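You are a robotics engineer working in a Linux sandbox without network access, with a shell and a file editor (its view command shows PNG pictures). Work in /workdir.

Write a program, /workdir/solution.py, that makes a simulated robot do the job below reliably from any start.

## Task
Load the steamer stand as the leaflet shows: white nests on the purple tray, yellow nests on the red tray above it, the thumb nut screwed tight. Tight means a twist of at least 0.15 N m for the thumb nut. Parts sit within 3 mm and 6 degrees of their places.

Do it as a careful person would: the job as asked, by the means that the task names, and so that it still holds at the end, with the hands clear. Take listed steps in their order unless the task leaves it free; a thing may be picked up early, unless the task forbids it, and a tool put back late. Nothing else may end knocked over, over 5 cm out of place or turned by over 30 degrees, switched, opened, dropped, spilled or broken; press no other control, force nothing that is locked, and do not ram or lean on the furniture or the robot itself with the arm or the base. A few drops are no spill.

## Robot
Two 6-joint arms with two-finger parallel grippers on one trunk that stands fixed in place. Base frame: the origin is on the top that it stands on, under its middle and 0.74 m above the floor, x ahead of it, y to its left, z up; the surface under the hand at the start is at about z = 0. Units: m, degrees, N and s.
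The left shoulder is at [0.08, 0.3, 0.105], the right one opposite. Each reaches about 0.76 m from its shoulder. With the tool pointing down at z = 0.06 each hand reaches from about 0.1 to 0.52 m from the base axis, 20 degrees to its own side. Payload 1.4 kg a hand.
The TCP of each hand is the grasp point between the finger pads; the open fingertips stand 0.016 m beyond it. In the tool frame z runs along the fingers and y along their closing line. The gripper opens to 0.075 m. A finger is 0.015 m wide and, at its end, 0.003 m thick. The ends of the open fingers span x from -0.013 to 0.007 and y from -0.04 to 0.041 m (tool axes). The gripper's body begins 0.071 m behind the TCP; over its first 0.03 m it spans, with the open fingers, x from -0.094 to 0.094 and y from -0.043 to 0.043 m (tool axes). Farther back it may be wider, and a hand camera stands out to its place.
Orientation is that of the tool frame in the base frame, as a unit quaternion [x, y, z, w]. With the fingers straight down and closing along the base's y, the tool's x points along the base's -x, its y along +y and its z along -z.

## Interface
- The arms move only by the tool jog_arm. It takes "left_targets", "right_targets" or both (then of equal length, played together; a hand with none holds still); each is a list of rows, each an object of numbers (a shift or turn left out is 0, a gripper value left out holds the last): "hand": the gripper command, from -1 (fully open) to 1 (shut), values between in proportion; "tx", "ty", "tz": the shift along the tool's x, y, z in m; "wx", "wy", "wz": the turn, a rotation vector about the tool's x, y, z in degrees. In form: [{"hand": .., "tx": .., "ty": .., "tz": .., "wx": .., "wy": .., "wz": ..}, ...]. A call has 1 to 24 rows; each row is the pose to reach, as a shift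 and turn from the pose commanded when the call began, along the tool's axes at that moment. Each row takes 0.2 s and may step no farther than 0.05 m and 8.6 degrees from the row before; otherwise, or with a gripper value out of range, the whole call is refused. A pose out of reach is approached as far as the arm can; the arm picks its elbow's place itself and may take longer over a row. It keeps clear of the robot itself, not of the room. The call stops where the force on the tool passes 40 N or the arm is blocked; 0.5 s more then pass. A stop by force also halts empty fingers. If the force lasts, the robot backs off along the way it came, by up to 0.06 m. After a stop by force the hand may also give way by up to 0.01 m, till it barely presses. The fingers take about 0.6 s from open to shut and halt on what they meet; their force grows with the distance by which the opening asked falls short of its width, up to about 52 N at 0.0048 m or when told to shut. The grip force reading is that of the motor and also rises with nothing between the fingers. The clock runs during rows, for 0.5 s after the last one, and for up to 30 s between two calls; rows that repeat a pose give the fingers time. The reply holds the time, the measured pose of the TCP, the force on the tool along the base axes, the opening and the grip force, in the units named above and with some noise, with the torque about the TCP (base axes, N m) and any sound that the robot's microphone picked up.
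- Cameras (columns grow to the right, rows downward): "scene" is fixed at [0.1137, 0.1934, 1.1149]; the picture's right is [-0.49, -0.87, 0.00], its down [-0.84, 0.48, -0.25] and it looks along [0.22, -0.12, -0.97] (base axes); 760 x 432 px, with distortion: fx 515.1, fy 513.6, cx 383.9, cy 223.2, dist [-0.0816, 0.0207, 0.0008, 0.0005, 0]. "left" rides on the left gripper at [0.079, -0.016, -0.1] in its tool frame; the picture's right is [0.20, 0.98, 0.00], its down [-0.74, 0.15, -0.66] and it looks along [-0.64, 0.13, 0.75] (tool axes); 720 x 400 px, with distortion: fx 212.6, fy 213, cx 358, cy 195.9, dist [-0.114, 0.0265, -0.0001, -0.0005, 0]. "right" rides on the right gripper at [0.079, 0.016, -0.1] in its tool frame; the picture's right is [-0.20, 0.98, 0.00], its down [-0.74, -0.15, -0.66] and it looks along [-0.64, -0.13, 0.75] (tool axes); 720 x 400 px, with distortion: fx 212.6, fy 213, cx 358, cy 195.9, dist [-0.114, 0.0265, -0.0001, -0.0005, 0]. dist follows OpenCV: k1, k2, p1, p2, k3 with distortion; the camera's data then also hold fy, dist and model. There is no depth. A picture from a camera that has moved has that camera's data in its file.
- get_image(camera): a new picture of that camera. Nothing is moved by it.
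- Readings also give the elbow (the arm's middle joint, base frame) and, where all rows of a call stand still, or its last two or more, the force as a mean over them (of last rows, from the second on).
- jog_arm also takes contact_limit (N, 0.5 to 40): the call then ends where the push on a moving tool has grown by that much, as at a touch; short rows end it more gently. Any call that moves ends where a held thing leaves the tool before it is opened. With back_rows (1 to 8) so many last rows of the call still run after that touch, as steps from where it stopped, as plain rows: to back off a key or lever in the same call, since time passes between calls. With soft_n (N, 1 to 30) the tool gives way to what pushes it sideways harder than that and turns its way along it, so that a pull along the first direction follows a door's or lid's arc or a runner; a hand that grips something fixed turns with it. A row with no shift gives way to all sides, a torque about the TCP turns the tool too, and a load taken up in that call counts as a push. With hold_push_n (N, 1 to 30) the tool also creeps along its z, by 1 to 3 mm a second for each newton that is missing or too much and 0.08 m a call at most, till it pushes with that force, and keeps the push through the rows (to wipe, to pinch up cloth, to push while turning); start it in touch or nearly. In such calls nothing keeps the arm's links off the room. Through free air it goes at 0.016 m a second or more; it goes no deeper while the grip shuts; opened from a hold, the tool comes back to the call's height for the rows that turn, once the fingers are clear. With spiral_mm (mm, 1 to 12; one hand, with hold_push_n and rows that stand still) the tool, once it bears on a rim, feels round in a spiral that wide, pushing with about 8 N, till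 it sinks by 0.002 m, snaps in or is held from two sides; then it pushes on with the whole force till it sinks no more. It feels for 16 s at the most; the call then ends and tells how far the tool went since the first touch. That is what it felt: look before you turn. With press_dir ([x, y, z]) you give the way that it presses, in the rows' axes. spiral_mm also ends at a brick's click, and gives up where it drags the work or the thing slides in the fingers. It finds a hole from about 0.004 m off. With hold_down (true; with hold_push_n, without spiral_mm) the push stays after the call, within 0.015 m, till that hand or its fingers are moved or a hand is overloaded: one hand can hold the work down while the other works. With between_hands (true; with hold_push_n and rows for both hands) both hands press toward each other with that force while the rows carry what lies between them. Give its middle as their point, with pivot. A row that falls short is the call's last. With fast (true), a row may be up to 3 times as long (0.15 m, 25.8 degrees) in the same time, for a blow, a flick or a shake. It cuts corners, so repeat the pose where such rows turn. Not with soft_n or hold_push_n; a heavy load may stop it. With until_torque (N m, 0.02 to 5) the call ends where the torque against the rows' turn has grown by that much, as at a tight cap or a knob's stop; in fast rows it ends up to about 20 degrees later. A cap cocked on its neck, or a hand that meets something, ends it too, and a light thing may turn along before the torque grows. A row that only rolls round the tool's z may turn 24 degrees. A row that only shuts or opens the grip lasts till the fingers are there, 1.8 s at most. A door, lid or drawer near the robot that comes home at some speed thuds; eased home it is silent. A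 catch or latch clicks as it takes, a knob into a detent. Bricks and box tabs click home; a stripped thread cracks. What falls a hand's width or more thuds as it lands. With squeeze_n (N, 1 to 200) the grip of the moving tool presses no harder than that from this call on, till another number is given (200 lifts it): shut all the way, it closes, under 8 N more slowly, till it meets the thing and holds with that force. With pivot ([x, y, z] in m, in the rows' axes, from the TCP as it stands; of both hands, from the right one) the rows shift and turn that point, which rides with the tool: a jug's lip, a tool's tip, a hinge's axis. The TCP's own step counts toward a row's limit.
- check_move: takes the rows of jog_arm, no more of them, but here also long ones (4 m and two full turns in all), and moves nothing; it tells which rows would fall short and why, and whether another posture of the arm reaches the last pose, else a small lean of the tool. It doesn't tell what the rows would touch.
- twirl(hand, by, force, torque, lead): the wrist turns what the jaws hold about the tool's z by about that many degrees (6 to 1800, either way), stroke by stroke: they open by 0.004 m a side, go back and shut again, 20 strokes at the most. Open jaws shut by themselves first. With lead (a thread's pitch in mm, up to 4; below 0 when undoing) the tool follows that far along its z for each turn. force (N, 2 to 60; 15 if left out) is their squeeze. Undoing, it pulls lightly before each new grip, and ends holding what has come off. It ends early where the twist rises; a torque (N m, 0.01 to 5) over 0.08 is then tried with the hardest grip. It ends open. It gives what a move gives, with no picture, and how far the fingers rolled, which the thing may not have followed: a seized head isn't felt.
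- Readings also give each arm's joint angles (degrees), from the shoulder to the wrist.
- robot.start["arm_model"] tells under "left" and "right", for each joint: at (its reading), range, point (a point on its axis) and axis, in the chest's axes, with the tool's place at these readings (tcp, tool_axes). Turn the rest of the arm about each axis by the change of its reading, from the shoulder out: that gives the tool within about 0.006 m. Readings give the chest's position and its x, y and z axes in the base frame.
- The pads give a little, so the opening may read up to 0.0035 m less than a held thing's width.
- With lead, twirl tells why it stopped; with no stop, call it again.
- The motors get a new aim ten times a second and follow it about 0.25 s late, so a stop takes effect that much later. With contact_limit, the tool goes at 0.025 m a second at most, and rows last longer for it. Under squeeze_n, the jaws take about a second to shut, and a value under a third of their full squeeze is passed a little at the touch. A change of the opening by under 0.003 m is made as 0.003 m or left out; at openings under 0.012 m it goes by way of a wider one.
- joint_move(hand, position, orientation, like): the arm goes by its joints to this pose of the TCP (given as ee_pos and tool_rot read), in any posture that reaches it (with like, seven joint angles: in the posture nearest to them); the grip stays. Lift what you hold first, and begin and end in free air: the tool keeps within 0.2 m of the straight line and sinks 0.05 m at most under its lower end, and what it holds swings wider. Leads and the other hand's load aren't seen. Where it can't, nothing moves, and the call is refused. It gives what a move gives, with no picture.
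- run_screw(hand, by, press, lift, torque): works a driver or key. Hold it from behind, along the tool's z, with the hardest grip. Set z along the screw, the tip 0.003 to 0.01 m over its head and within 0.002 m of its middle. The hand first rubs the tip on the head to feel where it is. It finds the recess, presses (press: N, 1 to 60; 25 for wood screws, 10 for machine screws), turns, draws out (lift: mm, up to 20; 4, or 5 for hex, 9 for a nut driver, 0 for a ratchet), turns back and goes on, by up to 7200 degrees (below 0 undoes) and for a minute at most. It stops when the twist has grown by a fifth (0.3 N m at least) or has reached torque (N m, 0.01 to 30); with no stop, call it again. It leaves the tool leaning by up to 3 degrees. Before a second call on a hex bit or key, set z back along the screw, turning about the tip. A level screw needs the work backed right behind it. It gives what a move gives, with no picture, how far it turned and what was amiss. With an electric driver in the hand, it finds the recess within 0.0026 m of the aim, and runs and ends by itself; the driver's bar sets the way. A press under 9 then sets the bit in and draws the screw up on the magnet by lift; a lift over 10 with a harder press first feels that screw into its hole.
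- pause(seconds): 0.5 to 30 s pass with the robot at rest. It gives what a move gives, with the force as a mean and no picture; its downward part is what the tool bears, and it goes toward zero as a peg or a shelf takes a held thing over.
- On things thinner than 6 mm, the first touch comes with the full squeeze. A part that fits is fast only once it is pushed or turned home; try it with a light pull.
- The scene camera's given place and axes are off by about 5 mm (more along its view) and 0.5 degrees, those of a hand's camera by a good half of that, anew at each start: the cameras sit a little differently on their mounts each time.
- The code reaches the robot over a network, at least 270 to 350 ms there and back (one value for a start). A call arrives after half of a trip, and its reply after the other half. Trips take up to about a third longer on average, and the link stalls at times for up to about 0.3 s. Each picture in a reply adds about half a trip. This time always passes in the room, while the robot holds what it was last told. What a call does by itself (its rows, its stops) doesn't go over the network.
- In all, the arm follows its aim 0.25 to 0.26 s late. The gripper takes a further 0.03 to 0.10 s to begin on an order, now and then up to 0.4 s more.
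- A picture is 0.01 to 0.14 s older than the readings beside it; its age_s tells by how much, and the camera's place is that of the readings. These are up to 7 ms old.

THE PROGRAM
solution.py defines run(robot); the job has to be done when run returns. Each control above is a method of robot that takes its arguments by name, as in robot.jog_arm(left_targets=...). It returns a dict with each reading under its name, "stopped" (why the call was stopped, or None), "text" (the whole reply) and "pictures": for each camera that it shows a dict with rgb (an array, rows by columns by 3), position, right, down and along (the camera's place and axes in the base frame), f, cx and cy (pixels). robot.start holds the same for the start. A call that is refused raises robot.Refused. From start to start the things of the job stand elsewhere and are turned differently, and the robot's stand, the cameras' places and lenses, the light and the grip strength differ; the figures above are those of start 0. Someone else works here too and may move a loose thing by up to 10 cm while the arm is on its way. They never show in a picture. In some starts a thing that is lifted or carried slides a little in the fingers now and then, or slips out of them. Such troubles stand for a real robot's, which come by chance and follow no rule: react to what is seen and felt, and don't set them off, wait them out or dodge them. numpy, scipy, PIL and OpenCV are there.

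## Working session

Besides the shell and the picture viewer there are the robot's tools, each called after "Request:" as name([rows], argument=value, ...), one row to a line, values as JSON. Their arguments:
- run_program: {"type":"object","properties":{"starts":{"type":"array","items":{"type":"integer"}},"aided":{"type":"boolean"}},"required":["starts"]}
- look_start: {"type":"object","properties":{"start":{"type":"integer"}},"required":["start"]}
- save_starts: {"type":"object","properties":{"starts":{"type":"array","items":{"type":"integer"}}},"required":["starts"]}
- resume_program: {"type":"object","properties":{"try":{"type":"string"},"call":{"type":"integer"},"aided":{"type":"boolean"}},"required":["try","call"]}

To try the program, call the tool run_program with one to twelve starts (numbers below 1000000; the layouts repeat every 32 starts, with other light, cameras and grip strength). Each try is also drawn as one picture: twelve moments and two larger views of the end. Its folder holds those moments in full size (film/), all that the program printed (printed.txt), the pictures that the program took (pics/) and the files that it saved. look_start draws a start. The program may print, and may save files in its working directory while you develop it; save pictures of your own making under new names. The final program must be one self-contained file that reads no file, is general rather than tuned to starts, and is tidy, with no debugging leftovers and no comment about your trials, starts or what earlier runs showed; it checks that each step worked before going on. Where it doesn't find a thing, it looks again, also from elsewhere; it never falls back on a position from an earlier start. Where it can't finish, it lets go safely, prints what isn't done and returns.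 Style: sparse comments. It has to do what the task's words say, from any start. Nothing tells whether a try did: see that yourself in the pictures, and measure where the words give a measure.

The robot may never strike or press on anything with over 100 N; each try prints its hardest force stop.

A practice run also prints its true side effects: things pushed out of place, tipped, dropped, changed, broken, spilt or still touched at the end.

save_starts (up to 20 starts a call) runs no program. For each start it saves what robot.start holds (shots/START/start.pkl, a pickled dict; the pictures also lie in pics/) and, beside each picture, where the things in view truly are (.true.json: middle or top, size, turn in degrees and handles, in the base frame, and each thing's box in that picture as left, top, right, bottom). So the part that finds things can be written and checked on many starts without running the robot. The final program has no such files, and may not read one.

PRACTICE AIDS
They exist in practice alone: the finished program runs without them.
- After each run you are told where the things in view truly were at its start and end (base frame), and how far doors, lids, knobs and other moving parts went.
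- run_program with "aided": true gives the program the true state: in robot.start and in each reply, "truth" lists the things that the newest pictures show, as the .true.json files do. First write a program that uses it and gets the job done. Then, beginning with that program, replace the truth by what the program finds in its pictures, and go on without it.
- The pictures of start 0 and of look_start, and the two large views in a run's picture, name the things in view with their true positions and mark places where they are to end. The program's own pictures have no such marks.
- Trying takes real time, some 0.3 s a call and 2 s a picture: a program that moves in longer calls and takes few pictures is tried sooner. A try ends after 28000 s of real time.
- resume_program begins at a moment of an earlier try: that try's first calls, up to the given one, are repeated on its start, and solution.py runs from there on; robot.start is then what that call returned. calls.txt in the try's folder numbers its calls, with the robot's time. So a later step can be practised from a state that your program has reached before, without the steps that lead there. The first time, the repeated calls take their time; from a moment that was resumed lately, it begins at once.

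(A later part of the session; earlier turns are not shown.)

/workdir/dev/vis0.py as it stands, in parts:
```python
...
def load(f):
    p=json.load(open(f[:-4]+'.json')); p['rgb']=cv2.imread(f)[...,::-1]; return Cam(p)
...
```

```bash
cd /workdir && cat src/i_nut.py src/j_job.py; cat dev/debug.py; cat dev/build.py; cat dev/pics.py dev/n.sh
```

```text
# ---------------------------------------------------------------- the thumb nut

NUT_OPENING = GRIPS['nut'][3]


class Screwer(Handler):
    """The arms cannot point straight down at the stud, so a tilted hand swings round it, stroke by stroke."""

    def seat_nut(self, arm, seat):
        nut, tray = arm.load, seat.base
        turn = self.best_turn(arm, seat)

        def goal(height, aside=np.zeros(3)):
            return motion(aside) @ raised(seat.pose @ turn @ inverse(nut.held), height - seat.height)

        tray.mark = None
        self.check_hold(arm, self.approach(arm, tray, inverse(tray.pose) @ goal(STUD_Z + .018)))
        for aside in SEARCH:
            arm.hover(goal(STUD_Z - .001, aside), .008)
            self.check_hold(arm, self.confirm(arm, tray, .005))
            if self.start_on_stud(arm, goal(STUD_Z - .001, aside)):
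                break
        else:
            raise Trouble('the thumb nut does not go over the stud')
        arm.glide(goal(THREAD_Z - .002), .02, free=False)
        arm.rest()
        self.let_go(arm, .002)
        seat.offset, nut.seat = raised(seat.offset, THREAD_Z - seat.height), seat
        self.stack.append(nut)
        self.nut_gap(self.confirm(arm, tray, .005))
        arm.glide(raised(arm.tool(), .02), width=NUT_OPENING)

    def nut_gap(self, view):
        """How far the nut stands above the red tray's hub."""
        nut = self.all_of('nut')[0]
        fit = view.fit('nut', nut.pose, np.array([.0007, .0007, .003, DEG, DEG, .001]), (4, 3, 2, 2))
        if fit.good(.5, 20):
            nut.seat.offset[2, 3] = max(TRAY_H, (inverse(nut.seat.base.pose) @ view.pose @ fit.pose)[2, 3])
            self.update()
        note('gap', fit.found, fit.sought, '%.2f' % (((inverse(nut.seat.base.pose) @ view.pose @ fit.pose)[2, 3] - TRAY_H) * 1000), against_truth(self, nut), against_truth(self, self.top()))  #D
        return nut.seat.offset[2, 3] - TRAY_H

    def nut_grasp(self, heading, tilt):
        return upright(self.all_of('nut')[0].place) @ grip_pose('nut', heading, tilt)

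    def best_swing(self):
        """The arm, tilt and first heading that give the longest clockwise stroke, and its angle."""
        nut, options = self.all_of('nut')[0], []
        for arm in self.arms.values():
            headings = bearing_of(nut.place - arm.base) + np.arange(80, -81, -5) * DEG
            tilts = TILTS[TILTS > 17 * DEG]
            costs = self.rate(arm, self.nut_grasp(headings, tilts[:, None]), .004, NUT_OPENING + .006, [nut, self.top()])
            for tilt, row in zip(tilts, costs):
                fine = row < 1.6 + 5 * (1 - np.cos(tilt))
                for first, last in np.flatnonzero(np.diff(np.r_[0, fine, 0])).reshape(-1, 2):
                    if last - first > 6:
                        options.append((arm, tilt, headings[first], headings[first] - headings[last - 1]))
        if not options:
            raise Trouble('no hand can turn the thumb nut')
        return max(options, key=lambda option: option[3] - option[1])

    def swing(self, arm, start, angle, speed, **options):
        """Turn the tool from the pose `start` round the stud."""
        axis = self.top().place
        turns = upright(axis, np.linspace(0, angle, 3 + int(abs(angle) / (2 * DEG)))) @ motion(-axis)
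        path, reached = arm.solve(turns @ start, margin=DEG)
        if not reached.all():
            raise OutOfReach(f'the {arm.name} arm cannot swing round the stud')
        arm.follow(path, speed, **options)

    def stroke(self, arm, tilt, heading, angle, speed, torque):
        """Take the nut from `heading` and turn it. Gives whether the twist rose to `torque`, and the gap before."""
        nut, here = self.all_of('nut')[0], heading_of(arm.tool())
        self.swing(arm, self.nut_grasp(here, tilt), wrap(heading - here), .22)
        gap = self.nut_gap(self.confirm(arm, self.top(), .006))
        arm.settle(self.nut_grasp(heading, tilt), PAD, (.0015, .002, 2 * DEG), tries=2)
        arm.grip(0, 30)
        if arm.width < 2 * NUT_R - .006:
            self.lose(nut)
            raise Trouble('the thumb nut is not on the stud')
        resisted = False
        try:
            self.swing(arm, raised(arm.tool(), .002 * np.sign(angle)), angle, speed, free=False, until_torque=torque)
        except Resisted:
            resisted = True
        note('stroke', 'width %.1f' % (arm.width * 1000), 'turned %.0f' % (wrap(heading_of(arm.tool()) - heading) / DEG), resisted, arm.reply[arm.name + '_moment'], arm.reply[arm.name + '_ft_force'], against_truth(self, nut))  #D
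        arm.grip(NUT_OPENING)
        if arm.adrift:
            arm.find_aim()
        return resisted, gap

    def tighten(self):
        """Run the nut down in quick strokes, then twist it slowly to twice the torque that counts as tight."""
        tray = self.top()
        arm, tilt, heading, angle = self.best_swing()
        note('swing', arm.name, np.array([tilt, heading, angle]) / DEG)  #D
        middle = heading - angle / 2
        self.approach(arm, tray, inverse(tray.pose) @ raised(self.nut_grasp(middle, tilt), .025), NUT_OPENING)
        arm.glide(self.nut_grasp(middle, tilt))
        for _ in range(int(3600 * DEG / angle)):
            snug, gap = self.stroke(arm, tilt, heading, -angle, .2, .2)
            if snug and gap > .0025:
                print('the thumb nut binds before it is down; turning it back')
                self.stroke(arm, tilt, heading - angle, angle, .2, .4)
            elif snug and self.stroke(arm, tilt, middle + 12 * DEG, -24 * DEG, .042, .3)[0]:
                self.tight = True
                return arm.glide(raised(arm.tool(), .025))
        raise Trouble('the thumb nut does not come tight')


# ---------------------------------------------------------------- the job

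ORDER = ('purple', 'white', 'red', 'yellow', 'nut')


class Job(Screwer):
    """The steps in the leaflet's order, each tried again when it goes wrong."""

    def __init__(self, robot):
        super().__init__(robot)
        self.ready = self.tight = self.checked = False

    def left_to_do(self):
        return [kind for kind in ORDER if sum(part.kind == kind for part in self.stack) < WANTED[kind]]

    def still_holds(self, arm):
        part = arm.load
        if part is not None and arm.width < GRIPS[part.kind][1] - .005:
            print(f'the {NAMES[part.kind]} has slipped out of the hand')
            self.lose(part)
            arm.load = None
        return arm.load is not None

    def back_off(self, arm):
        """After a trouble, draw the hand up from whatever it is near."""
        if arm.adrift:
            arm.call('pause', seconds=1.)
            arm.aim = arm.q.copy()
        self.update()
        holds, here = self.still_holds(arm), arm.tool()
        rise = .04 * (here[2, 3] < .19 and self.room.clearance(arm, arm.q[None])[0] < .02)
        if holds and arm.load.is_tray and norm((here[:3, 3] - self.top().place)[:2]) < .03:
            rise = STUD_Z + .012 - arm.load.place[2]
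        if not holds and arm.width < WIDE_OPEN - .02:
            arm.grip(arm.width + .012)
        if arm.own_gap(arm.q, arm.hand()) < .02:
            out = polar(heading_of(here))
            out *= np.sign(out @ (here[:3, 3] - arm.base))
            arm.send(arm.line(motion(.025 * out + .02 * UP) @ here, 6)[1:] + arm.aim - arm.q)
        if arm.adrift:
            arm.find_aim()
        if rise > .003:
            try:
                arm.glide(raised(arm.tool(), rise), .04, free=False)
            except OutOfReach:
                arm.glide_shoulder(arm.lowered(arm.q, np.zeros(3), here[2, 3] + rise)[1])

    def recover(self):
        """Get both hands empty and clear, and see how things stand."""
        for arm in self.arms.values():
            self.back_off(arm)
        for arm in self.arms.values():
            self.put_aside(arm)
        self.take_stock()

    def put_aside(self, arm):
        part = arm.load
        if part is None:
            return
        self.find_hold(arm, self.look(arm))
        for seat in self.table_seats(part, part.home):
            grips = upright(np.zeros(3), TURNS) @ inverse(part.held)
            if np.isfinite(self.place_costs(arm, part.kind, seat, grips).min()):
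                return self.set_down(arm, seat)
        raise Trouble(f'there is no place to put the {NAMES[part.kind]} down')

    def get_ready(self):
        """Find the parts and calibrate both arms on the trays, which must stay put meanwhile."""
        self.survey.clear()
        self.parts.clear()
        self.search(LARGE)
        for arm in self.arms.values():
            self.calibrate(arm)
        self.take_stock()
        note('misses', len(self.survey.marks), (self.survey.misses() * 1000).round(1))  #D
        if np.sort(self.survey.misses())[-2] > .005:
            raise Moved('something has moved while the arms were calibrated')
        self.ready = True

    def choose(self, kind):
        self.search(['stand', kind])
        for _ in range(4):
            arm, part, grip, seat = kind in ('purple', 'red') and self.make_room() or self.plan(kind)
            if seat.base and part.is_tray:
                self.study_stand(arm)
                if self.left_to_do()[0] != kind:
                    raise Trouble('a nest is out of its ring')
                arm, part, grip, seat = self.plan(kind)
            try:
                part.home = part.place * [1, 1, 0]
                self.pick(arm, part, grip)
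                return arm, seat
            except (Moved, OutOfReach):
                if arm.load is not None:
                    raise
                self.back_off(arm)
        raise Trouble(f'the {NAMES[kind]} keeps moving')

    def carry(self):
        """Bring the next part to its seat, or to where the other hand can take it."""
        arm, seat = self.choose(self.left_to_do()[0])
        if seat.base is None:
            self.set_down(arm, seat)
        elif arm.load.is_tray:
            self.seat_tray(arm, seat)
        else:
            put = self.seat_nut if arm.load.kind == 'nut' else self.seat_nest
            try:
                put(arm, seat)
            except Moved:
                self.back_off(arm)
                if arm.load is not None:
                    put(arm, seat)

    def check(self):
        """Look over the finished stand once more, and take the hands away."""
        self.study_stand(min(self.arms.values(), key=lambda arm: norm(arm.tool()[:3, 3] - self.top().place)))
        for arm in self.arms.values():
            self.park(arm)
        self.checked = not self.left_to_do()

    def work(self):
        troubles = 0
        for _ in range(70):
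            try:
                if troubles:
                    self.recover()
                elif not self.ready:
                    self.rise()
                if not self.ready:
                    self.get_ready()
                elif self.left_to_do():
                    self.carry()
                elif not self.tight:
                    self.tighten()
                else:
                    self.check()
                troubles = 0
                self.mishaps.clear()
                checkpoint(self, '%02d' % (len(self.stack) + self.tight))  #D
            except (Trouble, np.linalg.LinAlgError) as trouble:
                print(trouble)
                note('TROUBLE', trouble, traceback.format_exc().splitlines()[-7:-2:2])  #D
                troubles += 1
                self.mishaps += [(arm, arm.q) for arm in self.arms.values()] * (not isinstance(trouble, Moved))
            if self.checked or troubles == 8:
                return

    def give_up(self):
        """Put down what is held and take the hands away, as far as that can be done."""
        for arm in self.arms.values():
            for step in (self.back_off, self.put_aside, self.park):
                try:
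                    step(arm)
                except Trouble as trouble:
                    print(trouble)
        undone = [f'the {NAMES[kind]} is not in place' for kind in self.left_to_do()]
        undone += ['the thumb nut is not tight'] * (not self.tight)
        print('Not done: ' + ('; '.join(undone) or 'the last look at the stand'))


def run(robot):
    job = Job(robot)
    try:
        job.work()
    finally:
        if job.checked:
            print('The stand is loaded and the thumb nut is tight.')
        else:
            job.give_up()


# ---- development only
import pickle, time, os, sys, traceback
np.set_printoptions(suppress=True, linewidth=200, precision=2)
DEV = {'truth': {}, 'log': [], 'notes': [], 'moves': [], 't': 0.}
TRUE_NAMES = {'white': 'white n', 'yellow': 'yellow n', 'nut': 'thumb', 'stand': 'steamer stand', 'purple': 'purple l', 'red': 'red l'}


def note(*words):
    DEV['notes'].append('%6.1f #%d ' % (DEV['t'], len(DEV['log'])) + ' '.join(str(w) for w in words))


def true_of(kind, place):
    L = [t for t in DEV['truth'].get('now', []) if t['name'].startswith(TRUE_NAMES[kind])]
    return min(L, key=lambda t: norm(np.array(t['centre'])[:2] - place[:2])) if L else None


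def against_truth(cell, part):
    t = true_of(part.kind, part.place)
    if t is None:
        return ''
    h = SHAPES[part.kind][-1][1] / 2
    return 'TRUE %s err %s yaw %.0f/%.0f tilt %s' % (t['centre'], (apply(part.pose, h * UP) - t['centre']) * 1000, t['yaw'], yaw_of(part.pose) / DEG, t.get('tilt'))


class Spy:
    def __init__(self, robot):
        self.inner, self.start, self.Refused = robot, robot.start, robot.Refused

    def __getattr__(self, name):
        if name.startswith('__') or name == 'inner':

        def call(**k):
            r = getattr(self.inner, name)(**k)
            DEV['t'] = r.get('t', DEV['t'])
            if r.get('truth'):
                DEV['truth']['now'] = r['truth']
            slim = dict(r)
            if r.get('pictures'):
                slim['pictures'] = {c: {**p, 'rgb': cv2.imencode('.png', p['rgb'])[1]} for c, p in r['pictures'].items()}
            DEV['log'].append((name, k, slim))
            extra = {a: b for a, b in r.items() if not a.startswith(('left_', 'right_', 'chest', 'left joints', 'right joints')) and a not in ('text', 'truth', 'pictures', 't', 'taken') and b}
            if extra:
                note('  !', name, extra)
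            return r
        return call


def checkpoint(cell, name):
    robots = cell.robot
    cell.robot = None
    for arm in cell.arms.values():
        arm.robot = None
    pickle.dump(dump_state(cell), open('state_%s.pkl' % name, 'wb'))
    cell.robot = robots
    for arm in cell.arms.values():
        arm.robot = robots
    note('CHECKPOINT', name, 'after call', len(DEV['log']))


class Keeper(pickle.Pickler):
    def reducer_override(self, obj):
        if isinstance(obj, type) and globals().get(obj.__name__) is obj and obj.__name__ in KEPT:
            return (eval, ('__import__("builtins").KEPT_CLASSES["%s"]' % obj.__name__,))
        return NotImplemented


KEPT = ('Screwer', 'Planner', 'Handler', 'Seat', 'Arm', 'Cell', 'Job', 'Part', 'Mark', 'Survey', 'Room', 'View', 'Fit')


def dump_state(cell):
    import io
    f = io.BytesIO()
    Keeper(f).dump(cell)
    return f.getvalue()


def restore(path, robot):
    import builtins
    builtins.KEPT_CLASSES = {k: globals().get(k) for k in KEPT}
    cell = pickle.loads(pickle.load(open(path, 'rb')))
    cell.robot = robot
    for arm in cell.arms.values():
        arm.robot = robot
    return cell


def spied(body):
    def run(robot):
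        spy = Spy(robot)
        try:
            body(spy)
        except BaseException:
            note(traceback.format_exc())
            print(traceback.format_exc()[-200:])
        open('notes.txt', 'w').write('\n'.join(DEV['notes']) + '\n')
        pickle.dump(DEV['moves'], open('moves.pkl', 'wb'))
        pickle.dump((robot.start, DEV['log']), open('log.pkl', 'wb'))
    return run
import glob,sys,re
src=''.join(open(f).read() for f in sorted(glob.glob('/workdir/src/[a-y]_*.py')))
if sys.argv[1]=='final':
    src=''.join(l for l in src.splitlines(True) if not l.rstrip().endswith('#D'))
else:
    src+=open('/workdir/dev/debug.py').read()
    if sys.argv[1]!='dev': src+='\n\n'+open(sys.argv[1]).read()
    src+='\n\nrun = spied(run)\n'
open('/workdir/solution.py','w').write(src); compile(src,'solution.py','exec')
import pickle,sys,cv2,numpy as np
# usage: pics.py run:call run:call ...   (call = #n of notes)
ims=[];L={}
for a in sys.argv[1:]:
    r,n=a.split(':')
    if r not in L: L[r]=pickle.load(open(f'/workdir/runs/{r}/log.pkl','rb'))[1]
    for n in n.split(','):
        name,k,rep=L[r][int(n)-1]
        cam=k['camera']; im=cv2.imdecode(rep['pictures'][cam]['rgb'],1)[...,::-1]
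        if cam!='scene': im=cv2.rotate(im,cv2.ROTATE_180)[:,110:610]
        im=cv2.resize(im,(500,400)) if cam!='scene' else cv2.copyMakeBorder(cv2.resize(im,(500,284),interpolation=cv2.INTER_AREA),0,116,0,0,0)
        im=im.copy(); cv2.putText(im,f'{r} #{n}',(5,20),0,.6,(0,255,0),2); ims.append(im)
while len(ims)%3: ims.append(0*ims[0])
cv2.imwrite('/workdir/dev/m1.png',np.vstack([np.hstack(ims[i:i+3]) for i in range(0,len(ims),3)]))
#!/bin/bash
# n.sh run pattern : notes without the chatty lines
grep -vE "^ *[0-9.]+ #[0-9]+ +(match|settle|travel|hold|held)" runs/$1/notes.txt | cut -c1-${2:-220}
```

```bash
cd /workdir && bash dev/n.sh 026_start150 200 | awk -F'#' '{split($2,a," "); if (a[1]>=415 && a[1]<=490) print}' | grep -v "find" | head -60; grep -nE "#4(2[0-9]|3[0-9]) " runs/026_start150/notes.txt | cut -c1-220 | head -40
```

```text
 868.9 #419 lowered [ 0.21 -0.13  0.94] [0.2, -1.7, -0.5]
 872.1 #422 measured right red off 1.4 from 0.21 mark 22 TRUE [0.298, 0.139, 0.107] err [-3.    7.16  0.01] yaw -172/100 tilt 0
 872.1 #422 NEST 38 52 [-2.32 -0.4   0.06] lean 0.4 TRUE [0.24, 0.131, 0.097] err [-2.16  5.54 -0.5 ] yaw -163/100 tilt 0 TRUE [0.298, 0.139, 0.107] err [-3.    7.16  0.01] yaw -172/100 tilt 0
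 872.1 #422 CHECKPOINT 10 after call 422
 872.1 #422 plan nut [[3.8]] [[8.8]] 0 0
 872.1 #422 chosen nut left tilt 35 cost 3.8 [0.16 0.11 0.  ] -> [0.29 0.15 0.13]
 899.1 #427 measured left nut off 1.2 from 0.23 mark 23 TRUE [0.157, 0.106, 0.012] err [-2.32  2.87 -0.01] yaw 82/0 tilt 0
 902.9 #429 measured left nut off 0.5 from 0.16 mark 23 TRUE [0.157, 0.106, 0.012] err [-2.19  2.63 -0.32] yaw 82/0 tilt 0
 905.3 #431 measured left nut off 0.6 from 0.15 mark 23 TRUE [0.157, 0.106, 0.012] err [-2.03  2.52 -0.44] yaw 82/-0 tilt 0
 907.7 #433 measured left nut off 0.1 from 0.14 mark 23 TRUE [0.157, 0.106, 0.012] err [-2.03  2.48 -0.41] yaw 82/-0 tilt 0
 910.6 #434 gripped nut width 33.4 8.6
 913.1 #435   ! jog_arm {'stopped': 'stopped in row 7 (left hand): the held thing left the tool; the commanded pose is now the measured one', 'stopped in row 7 (left hand)': 'the held thing left the t
 913.1 #435 TROUBLE the left arm stopped: stopped in row 7 (left hand): the held thing left the tool; the commanded pose is now the measured one ['    ~~~~~~~~~~~^^^^^^^^^^^^^^^^^^^^^^^^^^^^^^^^^^^^^'
1003.2 #479 measured left red off 2.2 from 0.31 mark 22 TRUE [0.298, 0.139, 0.107] err [-3.42  6.51  0.12] yaw -172/99 tilt 0
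1003.2 #479 measured right red off 3.2 from 0.52 mark 22 TRUE [0.298, 0.139, 0.107] err [-3.35  6.49  0.1 ] yaw -172/99 tilt 0
1003.2 #479 measured left red off 2.6 from 0.52 mark 22 TRUE [0.298, 0.139, 0.107] err [-3.39  6.46  0.07] yaw -172/99 tilt 0
1003.2 #479 plan nut [[3.9]] [[8.2]] 0 0
1003.2 #479 chosen nut left tilt -10 cost 3.9 [0.15 0.13 0.  ] -> [0.29 0.15 0.13]
1035.5 #487 TROUBLE the thumb nut is not to be seen ['    ~~~~~~~~~~~~~^^^^^^^^^^^^^^^^^^^^^^^^^^^^^^^^^^^^^^^^^', '    return self.confirm(arm, part, .02)', '  File "solution.py", line 1525, in confi
573: 872.1 #422 match right red 53 60 [-0.48 -1.27 -0.16] [-0.05  0.09 -0.2 ] True
574: 872.1 #422 measured right red off 1.4 from 0.21 mark 22 TRUE [0.298, 0.139, 0.107] err [-3.    7.16  0.01] yaw -172/100 tilt 0
575: 872.1 #422 NEST 38 52 [-2.32 -0.4   0.06] lean 0.4 TRUE [0.24, 0.131, 0.097] err [-2.16  5.54 -0.5 ] yaw -163/100 tilt 0 TRUE [0.298, 0.139, 0.107] err [-3.    7.16  0.01] yaw -172/100 tilt 0
576: 872.1 #422 CHECKPOINT 10 after call 422
577: 872.1 #422 plan nut [[3.8]] [[8.8]] 0 0
578: 872.1 #422 chosen nut left tilt 35 cost 3.8 [0.16 0.11 0.  ] -> [0.29 0.15 0.13]
579: 872.1 #422 travel right 199 gap 18.1
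580: 884.8 #424 travel left 218 gap 9.6
581: 899.1 #427 match left nut 100 100 [-1.29  0.32 -0.14] [-0.09  0.21 -0.  ] True
582: 899.1 #427 measured left nut off 1.2 from 0.23 mark 23 TRUE [0.157, 0.106, 0.012] err [-2.32  2.87 -0.01] yaw 82/0 tilt 0
583: 899.1 #427 travel left 14 gap 17.7
584: 902.9 #429 match left nut 99 108 [-0.1  -0.47 -0.58] [-0.05 -0.38 -0.  ] True
585: 902.9 #429 measured left nut off 0.5 from 0.16 mark 23 TRUE [0.157, 0.106, 0.012] err [-2.19  2.63 -0.32] yaw 82/0 tilt 0
586: 905.3 #431 match left nut 81 103 [-0.21 -0.6  -0.15] [-0.25  0.56 -0.  ] True
587: 905.3 #431 measured left nut off 0.6 from 0.15 mark 23 TRUE [0.157, 0.106, 0.012] err [-2.03  2.52 -0.44] yaw 82/-0 tilt 0
588: 907.7 #433 match left nut 90 114 [-0.06  0.03  0.1 ] [0.34 0.22 0.  ] True
589: 907.7 #433 measured left nut off 0.1 from 0.14 mark 23 TRUE [0.157, 0.106, 0.012] err [-2.03  2.48 -0.41] yaw 82/-0 tilt 0
590: 907.7 #433    settle [-0.    0.16 -0.28 -0.06 -0.03 -0.03]
591: 910.6 #434 gripped nut width 33.4 8.6
592: 913.1 #435   ! jog_arm {'stopped': 'stopped in row 7 (left hand): the held thing left the tool; the commanded pose is now the measured one', 'stopped in row 7 (left hand)': 'the held thing left the tool; the command
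593: 913.1 #435 TROUBLE the left arm stopped: stopped in row 7 (left hand): the held thing left the tool; the commanded pose is now the measured one ['    ~~~~~~~~~~~^^^^^^^^^^^^^^^^^^^^^^^^^^^^^^^^^^^^^', '    self.send
594: 917.2 #438 travel left 195 gap 9.0
```

```bash
cd /workdir && python dev/pics.py 026_start150:431,433,487 && python - <<'E'
import pickle
s,L=pickle.load(open('/workdir/runs/026_start150/log.pkl','rb'))
for i in range(431,439):
    n,k,r=L[i]
    print(i+1,n,{a:b for a,b in k.items() if 'targets' not in a}, r.get('left_width'), r.get('left_grip_force'), r.get('left_ee_pos'), r.get('stopped'), [x for x in r.get('truth',[]) if x['name'].startswith('thumb')] if r.get('truth') else '')
    if i in (434,435): print(r['text'][:900])
E
cat runs/026_start150/printed.txt | tail -20; ls runs/026_start150
```

```text
432 jog_arm {} 0.0529 0.0 [0.1437, 0.0942, 0.0312] None [{'name': 'thumb nut', 'centre': [0.157, 0.106, 0.012], 'size': [0.034, 0.034, 0.024], 'yaw': 82.0, 'tilt': 0, 'foot_top_z': [0.0, 0.024]}]
433 get_image {'camera': 'left'} None None None None [{'name': 'thumb nut', 'centre': [0.157, 0.106, 0.012], 'size': [0.034, 0.034, 0.024], 'yaw': 82.0, 'tilt': 0, 'foot_top_z': [0.0, 0.024]}]
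434 jog_arm {'squeeze_n': 10} 0.0334 8.6 [0.1436, 0.094, 0.0311] None [{'name': 'thumb nut', 'centre': [0.157, 0.106, 0.012], 'size': [0.034, 0.034, 0.024], 'yaw': 82.0, 'tilt': 0, 'foot_top_z': [0.0, 0.024]}]
435 jog_arm {} 0.0229 0.0 [0.1455, 0.0944, 0.0686] stopped in row 7 (left hand): the held thing left the tool; the commanded pose is now the measured one [{'name': 'thumb nut', 'centre': [0.155, 0.131, 0.016], 'size': [0.034, 0.034, 0.024], 'yaw': 22.0, 'tilt': 84, 'foot_top_z': [-0.007, 0.04]}]
t: 913.1
left_ee_pos: [0.1455, 0.0944, 0.0686]
left_tool_rot: [0.025, 0.954, -0.028, 0.298]
left_ft_force: [-0.2, 0.9, 0.0]
left_moment: [0.01, 0.0, -0.04]
left_width: 0.0229
left_grip_force: 0.0
left_joint angles: [82.1, -18.1, 0.0, 134.0, 54.0, 123.5, 76.0]
left_elbow: [0.051, 0.3619, 0.3559]
right_ee_pos: [0.0334, -0.549, 0.2677]
right_tool_rot: [0.727, 0.643, -0.191, 0.145]
right_ft_force: [0.2, 0.6, -0.6]
right_moment: [0.04, -0.02, -0.02]
right_width: 0.075
right_grip_force: 0.1
right_joint angles: [-94.2, -11.8, 0.0, 82.5, 81.6, 93.4, 1.9]
right_elbow: [0.063, -0.266, 0.3631]
left joints allow a turn about the tool's z of: [120.0, -40.0]
chest position: [-0.0001, -0.0002, 0.1051]
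chest axes: [[1.0, 0.0, 0.0], [0.0, 1.0, 0.0], [0.0, 0.0, 1.0]]
stopped in row 7 (left hand): the held thing left the tool; the commanded pose is now the measured one
436 pause {'seconds': 1.0} 0.0 12.5 [0.1455, 0.0944, 0.0686] None [{'name': 'thumb nut', 'centre': [0.155, 0.131, 0.016], 'size': [0.034, 0.034, 0.024], 'yaw': 22.0, 'tilt': 84, 'foot_top_z': [-0.007, 0.04]}]
t: 915.0
left_ee_pos: [0.1455, 0.0944, 0.0686]
left_tool_rot: [0.025, 0.954, -0.028, 0.298]
left_ft_force: [0.6, 0.1, -0.3]
left_mean force: [-0.06, 0.1, -0.12]
left_moment: [-0.05, 0.03, -0.01]
left_width: 0.0
left_grip_force: 12.5
left_joint angles: [82.1, -18.2, 0.0, 134.0, 54.0, 123.5, 76.0]
left_elbow: [0.051, 0.3619, 0.3559]
right_ee_pos: [0.0334, -0.5489, 0.2676]
right_tool_rot: [0.727, 0.643, -0.192, 0.144]
right_ft_force: [0.3, -0.7, -0.6]
right_mean force: [0.0, 0.04, 0.1]
right_moment: [-0.02, 0.0, 0.0]
right_width: 0.075
right_grip_force: 0.0
right_joint angles: [-94.2, -11.8, 0.0, 82.5, 81.6, 93.4, 2.0]
right_elbow: [0.063, -0.266, 0.3631]
chest position: [-0.0001, -0.0002, 0.1051]
chest axes: [[1.0, 0.0, 0.0], [0.0, 1.0, 0.0], [0.0, 0.0, 1.0]]
437 jog_arm {} 0.012 0.0 [0.1455, 0.0944, 0.0686] None [{'name': 'thumb nut', 'centre': [0.155, 0.131, 0.016], 'size': [0.034, 0.034, 0.024], 'yaw': 22.0, 'tilt': 84, 'foot_top_z': [-0.007, 0.04]}]
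438 joint_move {'hand': 'left', 'position': [0.14549753233397203, 0.09440025171985017, 0.06860035677108822], 'orientation': [0.02499577773158051, 0.9538434497907263, -0.027995544607270485, 0.29794988482807266]} 0.012 0.1 [0.1455, 0.0944, 0.0686] None [{'name': 'thumb nut', 'centre': [0.155, 0.131, 0.016], 'size': [0.034, 0.034, 0.024], 'yaw': 22.0, 'tilt': 84, 'foot_top_z': [-0.007, 0.04]}]
439 jog_arm {} 0.0748 0.1 [0.2203, 0.2674, 0.1843] None [{'name': 'thumb nut', 'centre': [0.155, 0.131, 0.016], 'size': [0.034, 0.034, 0.024], 'yaw': 22.0, 'tilt': 84, 'foot_top_z': [-0.007, 0.04]}]
the left arm stopped: stopped in row 7 (left hand): the held thing left the tool; the commanded pose is now the measured one
the thumb nut has slipped out of the hand
the thumb nut is not to be seen
the thumb nut is not to be seen
the thumb nut is not to be seen
the thumb nut is not to be seen
the thumb nut is not to be seen
the thumb nut is not to be seen
the thumb nut is not to be seen
Not done: the thumb nut is not in place; the thumb nut is not tight
calls.txt
film
film.png
log.pkl
moves.pkl
notes.txt
pics
printed.txt
solution.py
state_00.pkl
state_01.pkl
state_02.pkl
state_03.pkl
state_04.pkl
state_05.pkl
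state_06.pkl
state_07.pkl
state_08.pkl
state_09.pkl
state_10.pkl
```

View /workdir/dev/m1.png

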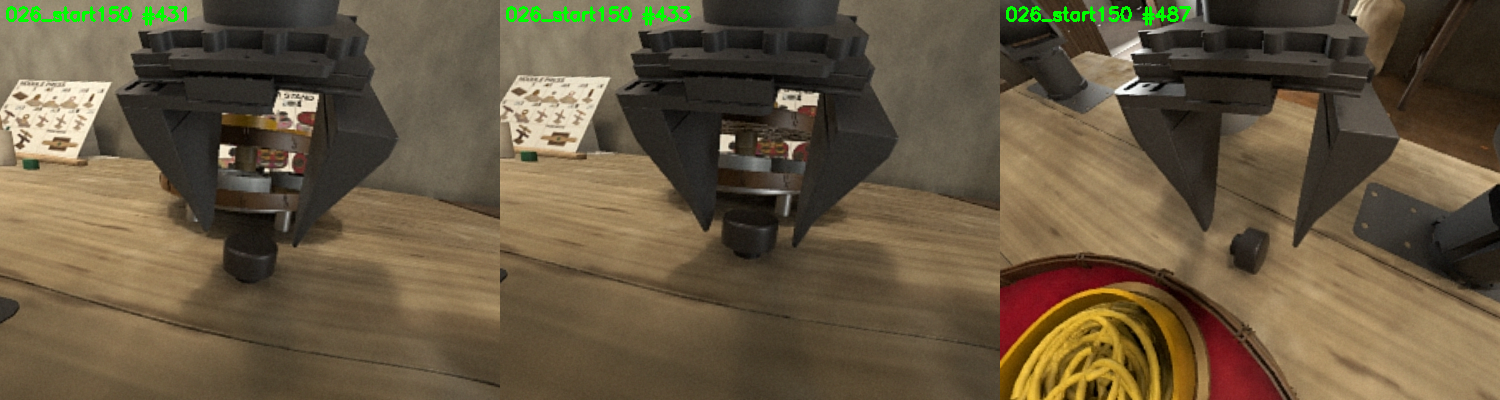

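```bash
cd /workdir && grep -l "left the tool" runs/*/notes.txt; echo; for f in $(grep -l "left the tool" runs/*/notes.txt); do echo $f; grep -B3 "! jog_arm.*left the tool" $f | cut -c1-150; done; ls runs | awk -F_ '{print $1}' | uniq -c | tr '\n' ' '
```

```text
runs/011_start20/notes.txt
runs/020_start6/notes.txt
runs/026_start150/notes.txt

runs/011_start20/notes.txt
 171.2 #73 gripped purple width 26.2 13.3
 171.2 #74 hold purple 203 276 [ 0.47  0.09 -0.03] [-0.04 -0.04  0.18]
 171.2 #74    held TRUE [0.251, 0.375, 0.025] err [-1.3   1.01 -0.05] yaw 89/-1 tilt 0 lean 0.1 pad [ 0.59 -0.51 42.4 ]
 173.9 #75   ! jog_arm {'stopped': 'stopped in row 7 (left hand): the held thing left the tool; the commanded pose is now the measured one', 'stopped 
runs/020_start6/notes.txt
 505.4 #254 measured right yellow off 1.0 sightings 4 TRUE [0.416, -0.411, 0.009] err [8.11 5.07 0.18] yaw 151/-0 tilt 0
 505.4 #254    settle [-0.22  0.08  0.24 -0.01 -0.05 -0.03]
 508.8 #255 gripped yellow width 55.2 6.9
 511.0 #256   ! jog_arm {'stopped': 'stopped in row 6 (right hand): the held thing left the tool; the commanded pose is now the measured one', 'stoppe
runs/026_start150/notes.txt
 907.7 #433 measured left nut off 0.1 from 0.14 mark 23 TRUE [0.157, 0.106, 0.012] err [-2.03  2.48 -0.41] yaw 82/-0 tilt 0
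 907.7 #433    settle [-0.    0.16 -0.28 -0.06 -0.03 -0.03]
 910.6 #434 gripped nut width 33.4 8.6
 913.1 #435   ! jog_arm {'stopped': 'stopped in row 7 (left hand): the held thing left the tool; the commanded pose is now the measured one', 'stopped
      1 002       1 004       1 005       1 006       1 007       4 008       1 009       2 010       4 011       4 012       4 013       1 014       1 015       1 016       1 017       1 018       1 019      12 020       1 021      12 025      12 026 
```

```bash
cd /workdir && for r in runs/026_* runs/020_* runs/019_* runs/018_*; do [ -f $r/notes.txt ] && { echo -n "$r: "; grep -E " hold " $r/notes.txt | python3 -c "
import sys,re,numpy as np
out=[]
for l in sys.stdin:
    m=re.findall(r'\[([^\]]*)\]',l)
    d=np.array(m[1].split(),float); a=np.array(m[2].split(),float)
    if np.abs(d).max()>2.5 or np.abs(a).max()>5: out.append(l.split()[1]+l.split()[3]+str(d.round(1))+str(a.round(0)))
print(' '.join(out))
"; }; done
```

```text
runs/026_start10: #217white[0.1 0.6 2.7][0. 0. 0.]
runs/026_start110: #248white[-0.   1.9  3.2][ 0. -0. -0.] #248white[2.6 1.5 1. ][ -2. -17.   0.] #396yellow[0.1 2.2 2.7][ 0.  0. -0.]
runs/026_start112: 
runs/026_start120: #297white[ 0.  -2.9 -0.6][-0.  1.  0.]
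runs/026_start147: #179purple[-1.   1.4 -0. ][ 1.  0. -6.]
runs/026_start150: #239white[-0.   0.2 -6.1][ 0.  0. -0.]
runs/026_start153: 
runs/026_start23: 
runs/026_start28: #216white[-0.2  2.4 -4.1][ 0. -0. -0.] #304red[ 2.7 -1.2 -0.1][ 0. -0.  0.] #346yellow[0.  2.7 1. ][ 0.  0. -0.] #368yellow[0.  2.6 1.2][0. 0. 0.] #436nut[0.1 2.8 2.7][-0.  0. -0.] #567nut[0.  2.8 1.5][-0.  0. -0.]
runs/026_start4: #364yellow[-0.   0.5 -4.7][0. 0. 0.] #411yellow[ 1.6  0.8 -2.9][6. 3. 0.] #608nut[ 0.   1.1 -3.2][-0. -0. -0.] #608nut[ 4.1 -1.4 -2.1][ 0.  1. -0.] #608nut[ 0.7 -2.1 -2.3][ 4.  7. -0.] #612nut[0.  3.7 0.6][-0.  0.  0.] #638nut[-5.7 -0.   1.1][-2.  1. -0.] #668nut[-4.5 -0.3  0.4][ 1.  2. -0.] #670nut[ 0.1 -1.  -4. ][0. 0. 0.] #670nut[ 1.8 -0.6 -4.4][ 2. -1. -0.] #670nut[-2.1 -0.5 -4. ][0. 2. 0.]
runs/026_start5: 
runs/026_start6: 
runs/020_start0: #102purple[-2.5 -1.6  0.2][-2.  3. -4.]
runs/020_start1: #408nut[-4.8 -2.   0.8][-1.  5. -0.] #413nut[ 8.4  2.4 -1.8][ 1.  2. -0.]
runs/020_start10: #141white[0.  0.8 2.7][ 0.  0. -0.] #169white[0.  1.1 2.8][ 0.  0. -0.] #348yellow[0.1 1.3 2.9][0. 0. 0.]
runs/020_start15: #66yellow[-0.   0.2 -3.2][-0.  0.  0.]
runs/020_start2: 
runs/020_start21: 
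runs/020_start4: 
runs/020_start5: #168purple[-3.5 -0.5 -2.8][ 0.  4. -2.] #169purple[-2.3 -0.9 -3.6][ 1.  4. -2.] #171purple[-2.1 -1.  -3.7][ 1.  4. -2.]
runs/020_start6: #187white[ 2.4  1.  -5.7][ 9.  6. -0.] #191white[-0.9  0.4  2.5][ 1. -7.  0.] #355yellow[-0.2 -1.4 -3.7][ 0. -0. -0.] #360yellow[ 0.   1.6 -9.2][-0.  0. -0.]
runs/020_start7: 
runs/020_start8: 
runs/020_start9: #170white[-0.  -0.7 -2.9][ 0. -0.  0.] #170white[-4.   0.5  2.1][-0.  4. -0.] #324yellow[ 0.   0.2 -2.9][0. 0. 0.]
runs/019_start27: 
runs/018_start27: 
```

```bash
cd /workdir && awk -F'#' '{split($2,a," "); if ((a[1]>=400 && a[1]<=412) || (a[1]>=488 && a[1]<=499)) print}' runs/026_start4/notes.txt | grep -v " find " | cut -c1-200
```

```text
 860.2 #400 match right yellow 86 90 [-1.36  0.08  0.56] [ 0.3   0.54 -0.  ] True
 860.2 #400 measured right yellow off 1.4 from 0.15 mark 21 TRUE [0.372, -0.334, 0.009] err [-2.65 -1.63  0.34] yaw -68/-0 tilt 0
 862.8 #402 match right yellow 88 90 [-0.8  -0.45  0.24] [-0.09  0.31 -0.  ] True
 862.8 #402 measured right yellow off 0.9 from 0.14 mark 21 TRUE [0.372, -0.334, 0.009] err [-2.89 -1.85  0.39] yaw -68/-0 tilt 0
 862.8 #402    settle [ 0.18  0.1  -0.14 -0.08  0.07  0.06]
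 866.4 #403 gripped yellow width 55.1 7.6
 868.6 #405 hold yellow [69, 69, 16] 74 [ 0.01 -0.82  0.06] [-0.05  0.01  0.  ]
 868.6 #405    held TRUE [0.371, -0.335, 0.043] err [-3.56 -1.61  0.01] yaw -68/-10 tilt 0 lean 0.5 pad [-0.11  0.81 15.61]
 868.6 #405 travel right 107 gap 12.5
 876.6 #407 travel right 12 gap 11.5
 879.8 #409 match right red 46 55 [ 0.8   0.07 -0.56] [ 0.21  0.26 -0.08] True
 879.8 #409 measured right red off 0.8 from 0.12 mark 22 TRUE [0.361, 0.083, 0.107] err [ 0.95 -1.59 -0.07] yaw 48/138 tilt 0
 879.8 #409 hold yellow [36, 37, 17] 52 [-0.   -0.41 -0.47] [-0.19 -0.    0.  ]
 879.8 #409    held TRUE [0.399, 0.124, 0.127] err [ 0.93 -1.72 -1.25] yaw -5/53 tilt 0 lean 0.2 pad [-0.11  1.17 16.08]
 882.5 #411 match right red 34 46 [-0.42  0.23  0.35] [-0.07  0.06  0.12] False
 882.5 #411 match right red 34 46 [-0.42  0.23  0.35] [-0.07  0.06  0.12] True
 882.5 #411 hold yellow [11, 12, 9] 15 [ 0.   -0.75 -0.3 ] [ 0.01 -0.   -0.  ]
 882.5 #411 hold yellow [12, 16, 10] 17 [ 1.55  0.83 -2.88] [6.4  2.61 0.02]
 882.5 #411 hold yellow [12, 6, 10, 11, 6, 10, 13, 11, 6, 11, 10, 9, 13, 9, 6, 11, 9, 13, 11, 8, 8] 14 [ 1.05  0.53 -0.88] [1.1  3.98 0.  ]
 882.5 #411 TROUBLE the yellow nest is not seen in the hand ['    ~~~^^^^^^^^^^^', '    self.check_hold(arm, self.confirm(arm, tray, .006))', '  File "solution.py", line 1568, in check_hold']
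1057.0 #489 travel left 202 gap 6.7
1071.2 #492 match left nut 68 94 [ 0.2   0.67 -0.56] [-0.19  0.24  0.  ] True
1071.2 #492 measured left nut off 8.1 from 0.23 mark 26 TRUE [0.28, -0.011, 0.012] err [ 0.2  -0.11 -0.03] yaw -95/0 tilt 0
1071.2 #492 travel left 22 gap 16.7
1075.9 #494 match left nut 38 50 [ 0.09  0.46 -0.28] [-0.06 -0.03  0.  ] True
1075.9 #494 measured left nut off 0.5 from 0.19 mark 26 TRUE [0.28, -0.011, 0.012] err [ 0.23  0.11 -0.07] yaw -95/-0 tilt 0
1078.4 #496 match left nut 34 38 [0.12 0.43 0.09] [-0.13 -0.02  0.  ] True
1078.4 #496 measured left nut off 0.4 from 0.17 mark 26 TRUE [0.28, -0.011, 0.012] err [ 0.25  0.22 -0.1 ] yaw -95/-0 tilt 0
1080.9 #498 match left nut 13 13 [ 0.55  0.16 -0.06] [ 0.    0.01 -0.  ] False
1080.9 #498 match left nut 14 52 [4.15 0.74 1.35] [-0.14 -0.23 -0.  ] False
1080.9 #498 match left nut 24 95 [-0.64  2.21  0.66] [ 0.06 -0.15  0.  ] False
1080.9 #498 match left nut 30 106 [-2.63  1.08 -0.38] [ 0.18 -0.06  0.  ] False
1080.9 #498 match left nut 29 102 [ 3.44 -2.3  -2.34] [ 0.3   0.15 -0.  ] False
1080.9 #498 match left nut 0 0 [0. 0. 0.] [0. 0. 0.] False
1080.9 #498 match left nut 13 13 [ 0.56  0.16 -0.06] [ 0.    0.01 -0.  ] False
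1080.9 #498 TROUBLE the thumb nut is not to be seen ['    ~~~~~~~~~^^^^^^^^^^^^^^^^^', '    self.confirm(arm, part, .004)', '  File "solution.py", line 1525, in confirm']
```

```bash
cd /workdir && python dev/pics.py 026_start4:409,411,494,496,498,550 && awk -F'#' '{split($2,a," "); if ((a[1]>=600 && a[1]<=680)) print}' runs/026_start4/notes.txt | grep -v " find " | grep -vE "match|settle" | cut -c1-190 | head -90
```

```text
1312.4 #600 measured right nut off 0.6 from 0.15 mark 28 TRUE [0.28, -0.011, 0.012] err [-1.14 -1.59 -0.24] yaw -95/-0 tilt 0
1322.8 #606 gripped nut width 33.3 12.7
1325.1 #608 hold nut [23, 28, 14] 82 [ 0.01  1.13 -3.24] [-0.05 -0.01 -0.  ]
1325.1 #608 hold nut [32, 22, 17] 82 [ 4.08 -1.43 -2.1 ] [ 0.21  1.12 -0.01]
1325.1 #608 hold nut [32, 28, 13, 63, 30, 17, 31, 35, 14, 42, 33, 15, 31, 36, 22, 40, 28, 38, 33, 23, 23] 89 [ 0.68 -2.1  -2.3 ] [ 3.72  7.06 -0.25]
1325.1 #608    held TRUE [0.282, -0.011, 0.048] err [ 0.91 -2.64 -2.57] yaw -99/50 tilt 1 lean 8.2 pad [-2.52  3.25 17.66]
1325.1 #608 travel right 58 gap 9.9
1329.8 #610 measured right red off 2.2 from 0.22 mark 29 TRUE [0.361, 0.082, 0.107] err [-0.26 -0.11 -0.27] yaw 48/138 tilt 0
1329.8 #610 travel right 17 gap 16.9
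1332.7 #612 measured right red off 2.1 from 0.17 mark 29 TRUE [0.361, 0.082, 0.107] err [ 0.89 -0.75 -0.28] yaw 48/138 tilt 0
1332.7 #612 hold nut [48, 44, 28] 75 [0.02 3.68 0.64] [-0.18  0.22  0.  ]
1332.7 #612    held TRUE [0.358, 0.083, 0.179] err [-1.19 -2.07 -2.05] yaw -95/53 tilt 7 lean 0.7 pad [-2.55 -0.5  16.88]
1335.2 #614 hold nut [48, 26, 21] 79 [ 0.01 -1.57 -0.02] [-0.12  0.19  0.  ]
1335.2 #614    held TRUE [0.361, 0.081, 0.166] err [ 0.06 -1.9  -2.48] yaw -95/53 tilt 8 lean 0.4 pad [-2.61  1.03 16.89]
1340.0 #617 hold nut [44, 13, 27] 75 [ 0.    1.78 -0.05] [ 0.03  0.02 -0.  ]
1340.0 #617    held TRUE [0.362, 0.083, 0.16] err [-2.92 -0.71 -2.99] yaw -95/53 tilt 7 lean 0.6 pad [-2.62 -0.74 16.94]
1340.0 #617 on stud [-1.5  -0.04 -1.66] [-2.9, -2.2, 0.4]
1342.3 #619 measured right red off 0.8 from 0.16 mark 29 TRUE [0.361, 0.082, 0.107] err [ 0.4  -0.58 -0.32] yaw 48/138 tilt 0
1342.3 #619 hold nut [56, 25, 26] 75 [0.   0.78 0.01] [-0.03  0.05  0.  ]
1342.3 #619    held TRUE [0.362, 0.082, 0.172] err [-3.25 -0.13 -2.39] yaw -95/53 tilt 9 lean 1.4 pad [-2.67 -1.53 16.95]
1353.7 #626 hold nut [51, 50, 26] 76 [-0.01 -0.7   0.18] [-0.08 -0.04 -0.  ]
1353.7 #626    held TRUE [0.362, 0.082, 0.16] err [-3.14 -0.1  -2.49] yaw -95/53 tilt 7 lean 0.6 pad [-2.65 -0.85 16.77]
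1353.7 #626 on stud [-2.11 -0.08 -1.35] [-2.6, -3.5, -0.1]
1355.9 #628 measured right red off 0.3 from 0.16 mark 29 TRUE [0.361, 0.082, 0.107] err [ 0.22 -0.68 -0.29] yaw 48/138 tilt 0
1355.9 #628 hold nut [54, 20, 33] 75 [-0.01 -0.08  0.01] [-0.03  0.01 -0.  ]
1355.9 #628    held TRUE [0.361, 0.079, 0.168] err [-2.13 -0.67 -2.1 ] yaw -95/53 tilt 8 lean 0.9 pad [-2.66 -0.79 16.78]
1360.8 #631 hold nut [47, 20, 18] 74 [-0.01 -0.31  0.12] [-0.06 -0.09 -0.  ]
1360.8 #631    held TRUE [0.363, 0.08, 0.161] err [-2.37 -1.02 -3.08] yaw -94/54 tilt 8 lean 0.9 pad [-2.62 -0.5  16.66]
1360.8 #631 on stud [-0.81 -0.39 -0.9 ] [-1.3, -3.2, 1.3]
1363.0 #633 measured right red off 0.1 from 0.16 mark 29 TRUE [0.361, 0.082, 0.107] err [ 0.15 -0.71 -0.3 ] yaw 48/138 tilt 0
1363.0 #633 hold nut [49, 19, 28] 78 [-0.01 -1.18 -0.1 ] [-0.09 -0.03 -0.  ]
1363.0 #633    held TRUE [0.363, 0.082, 0.167] err [-1.75 -1.44 -2.  ] yaw -95/53 tilt 8 lean 0.6 pad [-2.62  0.66 16.78]
1371.1 #638 hold nut [43, 16, 31] 76 [-0.01  1.11  0.76] [-0.07 -0.03  0.  ]
1371.1 #638 hold nut [48, 33, 37] 69 [-5.71 -0.01  1.06] [-2.3   0.59 -0.01]
1371.1 #638    held TRUE [0.363, 0.085, 0.16] err [-4.14 -5.4  -1.15] yaw -96/52 tilt 4 lean 1.5 pad [ 2.93  0.03 15.76]
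1371.1 #638 on stud [-0.03  0.84 -0.91] [-1.0, -1.8, -1.0]
1373.6 #640 measured right red off 0.1 from 0.16 mark 29 TRUE [0.361, 0.082, 0.107] err [ 0.13 -0.73 -0.3 ] yaw 48/138 tilt 0
1373.6 #640 hold nut [49, 23, 12] 71 [-0.01 -1.04  0.01] [-0.04 -0.05  0.  ]
1373.6 #640    held TRUE [0.362, 0.085, 0.168] err [-4.09 -6.03 -1.39] yaw -95/53 tilt 5 lean 0.9 pad [ 2.95  1.06 15.74]
1383.4 #646 hold nut [45, 24, 20] 68 [-0.02  0.69  0.67] [-0.11 -0.05  0.  ]
1383.4 #646    held TRUE [0.362, 0.087, 0.16] err [-3.84 -4.89 -1.02] yaw -96/52 tilt 1 lean 0.6 pad [ 2.98  0.34 15.07]
1383.4 #646 on stud [ 0.09  1.01 -0.39] [0.5, -1.6, 0.4]
1385.7 #648 measured right red off 1.0 from 0.16 mark 29 TRUE [0.361, 0.082, 0.107] err [ 0.23 -0.82 -0.29] yaw 48/138 tilt 0
1385.7 #648 hold nut [45, 22, 29] 68 [-0.01  0.01  0.07] [-0.09 -0.06 -0.  ]
1385.7 #648    held TRUE [0.366, 0.083, 0.165] err [-3.29 -5.71 -0.53] yaw -96/53 tilt 1 lean 0.8 pad [ 2.98  0.3  15.03]
1393.8 #653 hold nut [42, 24, 28] 68 [-0.01 -0.05  0.14] [-0.09 -0.12  0.  ]
1393.8 #653    held TRUE [0.367, 0.085, 0.16] err [-3.55 -5.1  -0.85] yaw -97/52 tilt 1 lean 0.7 pad [ 3.03  0.33 14.88]
1393.8 #653 on stud [-0.24  0.49  0.3 ] [-2.4, -1.6, -0.1]
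1396.1 #655 measured right red off 0.7 from 0.16 mark 29 TRUE [0.361, 0.082, 0.107] err [ 0.32 -0.86 -0.28] yaw 48/138 tilt 0
1396.1 #655 hold nut [41, 22, 29] 68 [-0.    0.01  0.08] [-0.09 -0.07 -0.  ]
1396.1 #655    held TRUE [0.36, 0.089, 0.165] err [-2.9  -5.33  0.44] yaw -96/53 tilt 1 lean 0.7 pad [ 3.02  0.29 14.84]
1402.6 #659 hold nut [41, 22, 27] 67 [-0.   -0.12  0.02] [-0.06 -0.05 -0.  ]
1402.6 #659    held TRUE [0.364, 0.09, 0.16] err [-3.6  -5.23 -0.66] yaw -96/53 tilt 1 lean 1.0 pad [ 3.04  0.4  14.82]
1402.6 #659 on stud [0.01 0.62 0.6 ] [-1.4, -0.7, -0.3]
1404.9 #661 measured right red off 0.2 from 0.16 mark 29 TRUE [0.361, 0.082, 0.107] err [ 0.3  -0.86 -0.26] yaw 48/138 tilt 0
1404.9 #661 hold nut [43, 23, 31] 67 [-0.    0.23 -0.01] [-0.08 -0.06 -0.  ]
1404.9 #661    held TRUE [0.363, 0.081, 0.164] err [-4.4  -5.38  0.24] yaw -96/53 tilt 1 lean 0.7 pad [ 3.07  0.15 14.82]
1413.0 #666 hold nut [28, 18, 20] 68 [-0.02  0.27  0.1 ] [-0.07 -0.14 -0.  ]
1413.0 #666 hold nut [38, 26, 30] 66 [-2.4   0.4   0.18] [-1.54 -0.53  0.  ]
1413.0 #666    held TRUE [0.363, 0.083, 0.158] err [-6.18 -6.27  0.05] yaw -97/52 tilt 3 lean 1.0 pad [ 5.61 -0.64 14.58]
1413.0 #666 on stud [-0.89  0.34 -0.87] [-1.7, -3.2, 1.2]
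1413.0 #666 TROUBLE the thumb nut does not go over the stud ['    ~~~~~~~~~~^^', '    put(arm, seat)', '  File "solution.py", line 1786, in seat_nut']
1416.1 #668 hold nut [37, 20, 22] 66 [-0.   -0.45 -0.05] [-0.02 -0.03 -0.  ]
1416.1 #668 hold nut [44, 43, 42] 64 [-4.54 -0.33  0.41] [ 0.9   2.02 -0.  ]
1416.1 #668    held TRUE [0.363, 0.083, 0.198] err [-8.73 -9.55  0.72] yaw -97/52 tilt 3 lean 1.5 pad [ 9.65 -0.09 14.52]
1416.1 #668 travel right 54 gap 15.0
1420.6 #670 hold nut [36, 47, 18] 85 [ 0.07 -1.01 -4.03] [0.17 0.31 0.  ]
1420.6 #670 hold nut [40, 48, 27] 85 [ 1.78 -0.57 -4.42] [ 2.39 -0.63 -0.  ]
1420.6 #670 hold nut [40, 46, 25, 30, 52, 43, 38, 36, 21, 30, 56, 26, 27, 35, 19, 30, 28, 34, 31, 38, 24] 82 [-2.08 -0.49 -3.96] [0.48 2.15 0.01]
1431.2 #674 lowered [8.18 9.52 5.79] [-3.7, -1.8, 2.0]
1435.0 #677 TROUBLE the thumb nut is not to be seen ['           ~~~~~~~~~~~~~^^^^^^^^^^^', '    self.confirm(arm, part, .02)', '  File "solution.py", line 1525, in confirm']
1437.1 #678 travel right 160 gap 16.6
1447.4 #680 travel left 42 gap 41.4
```

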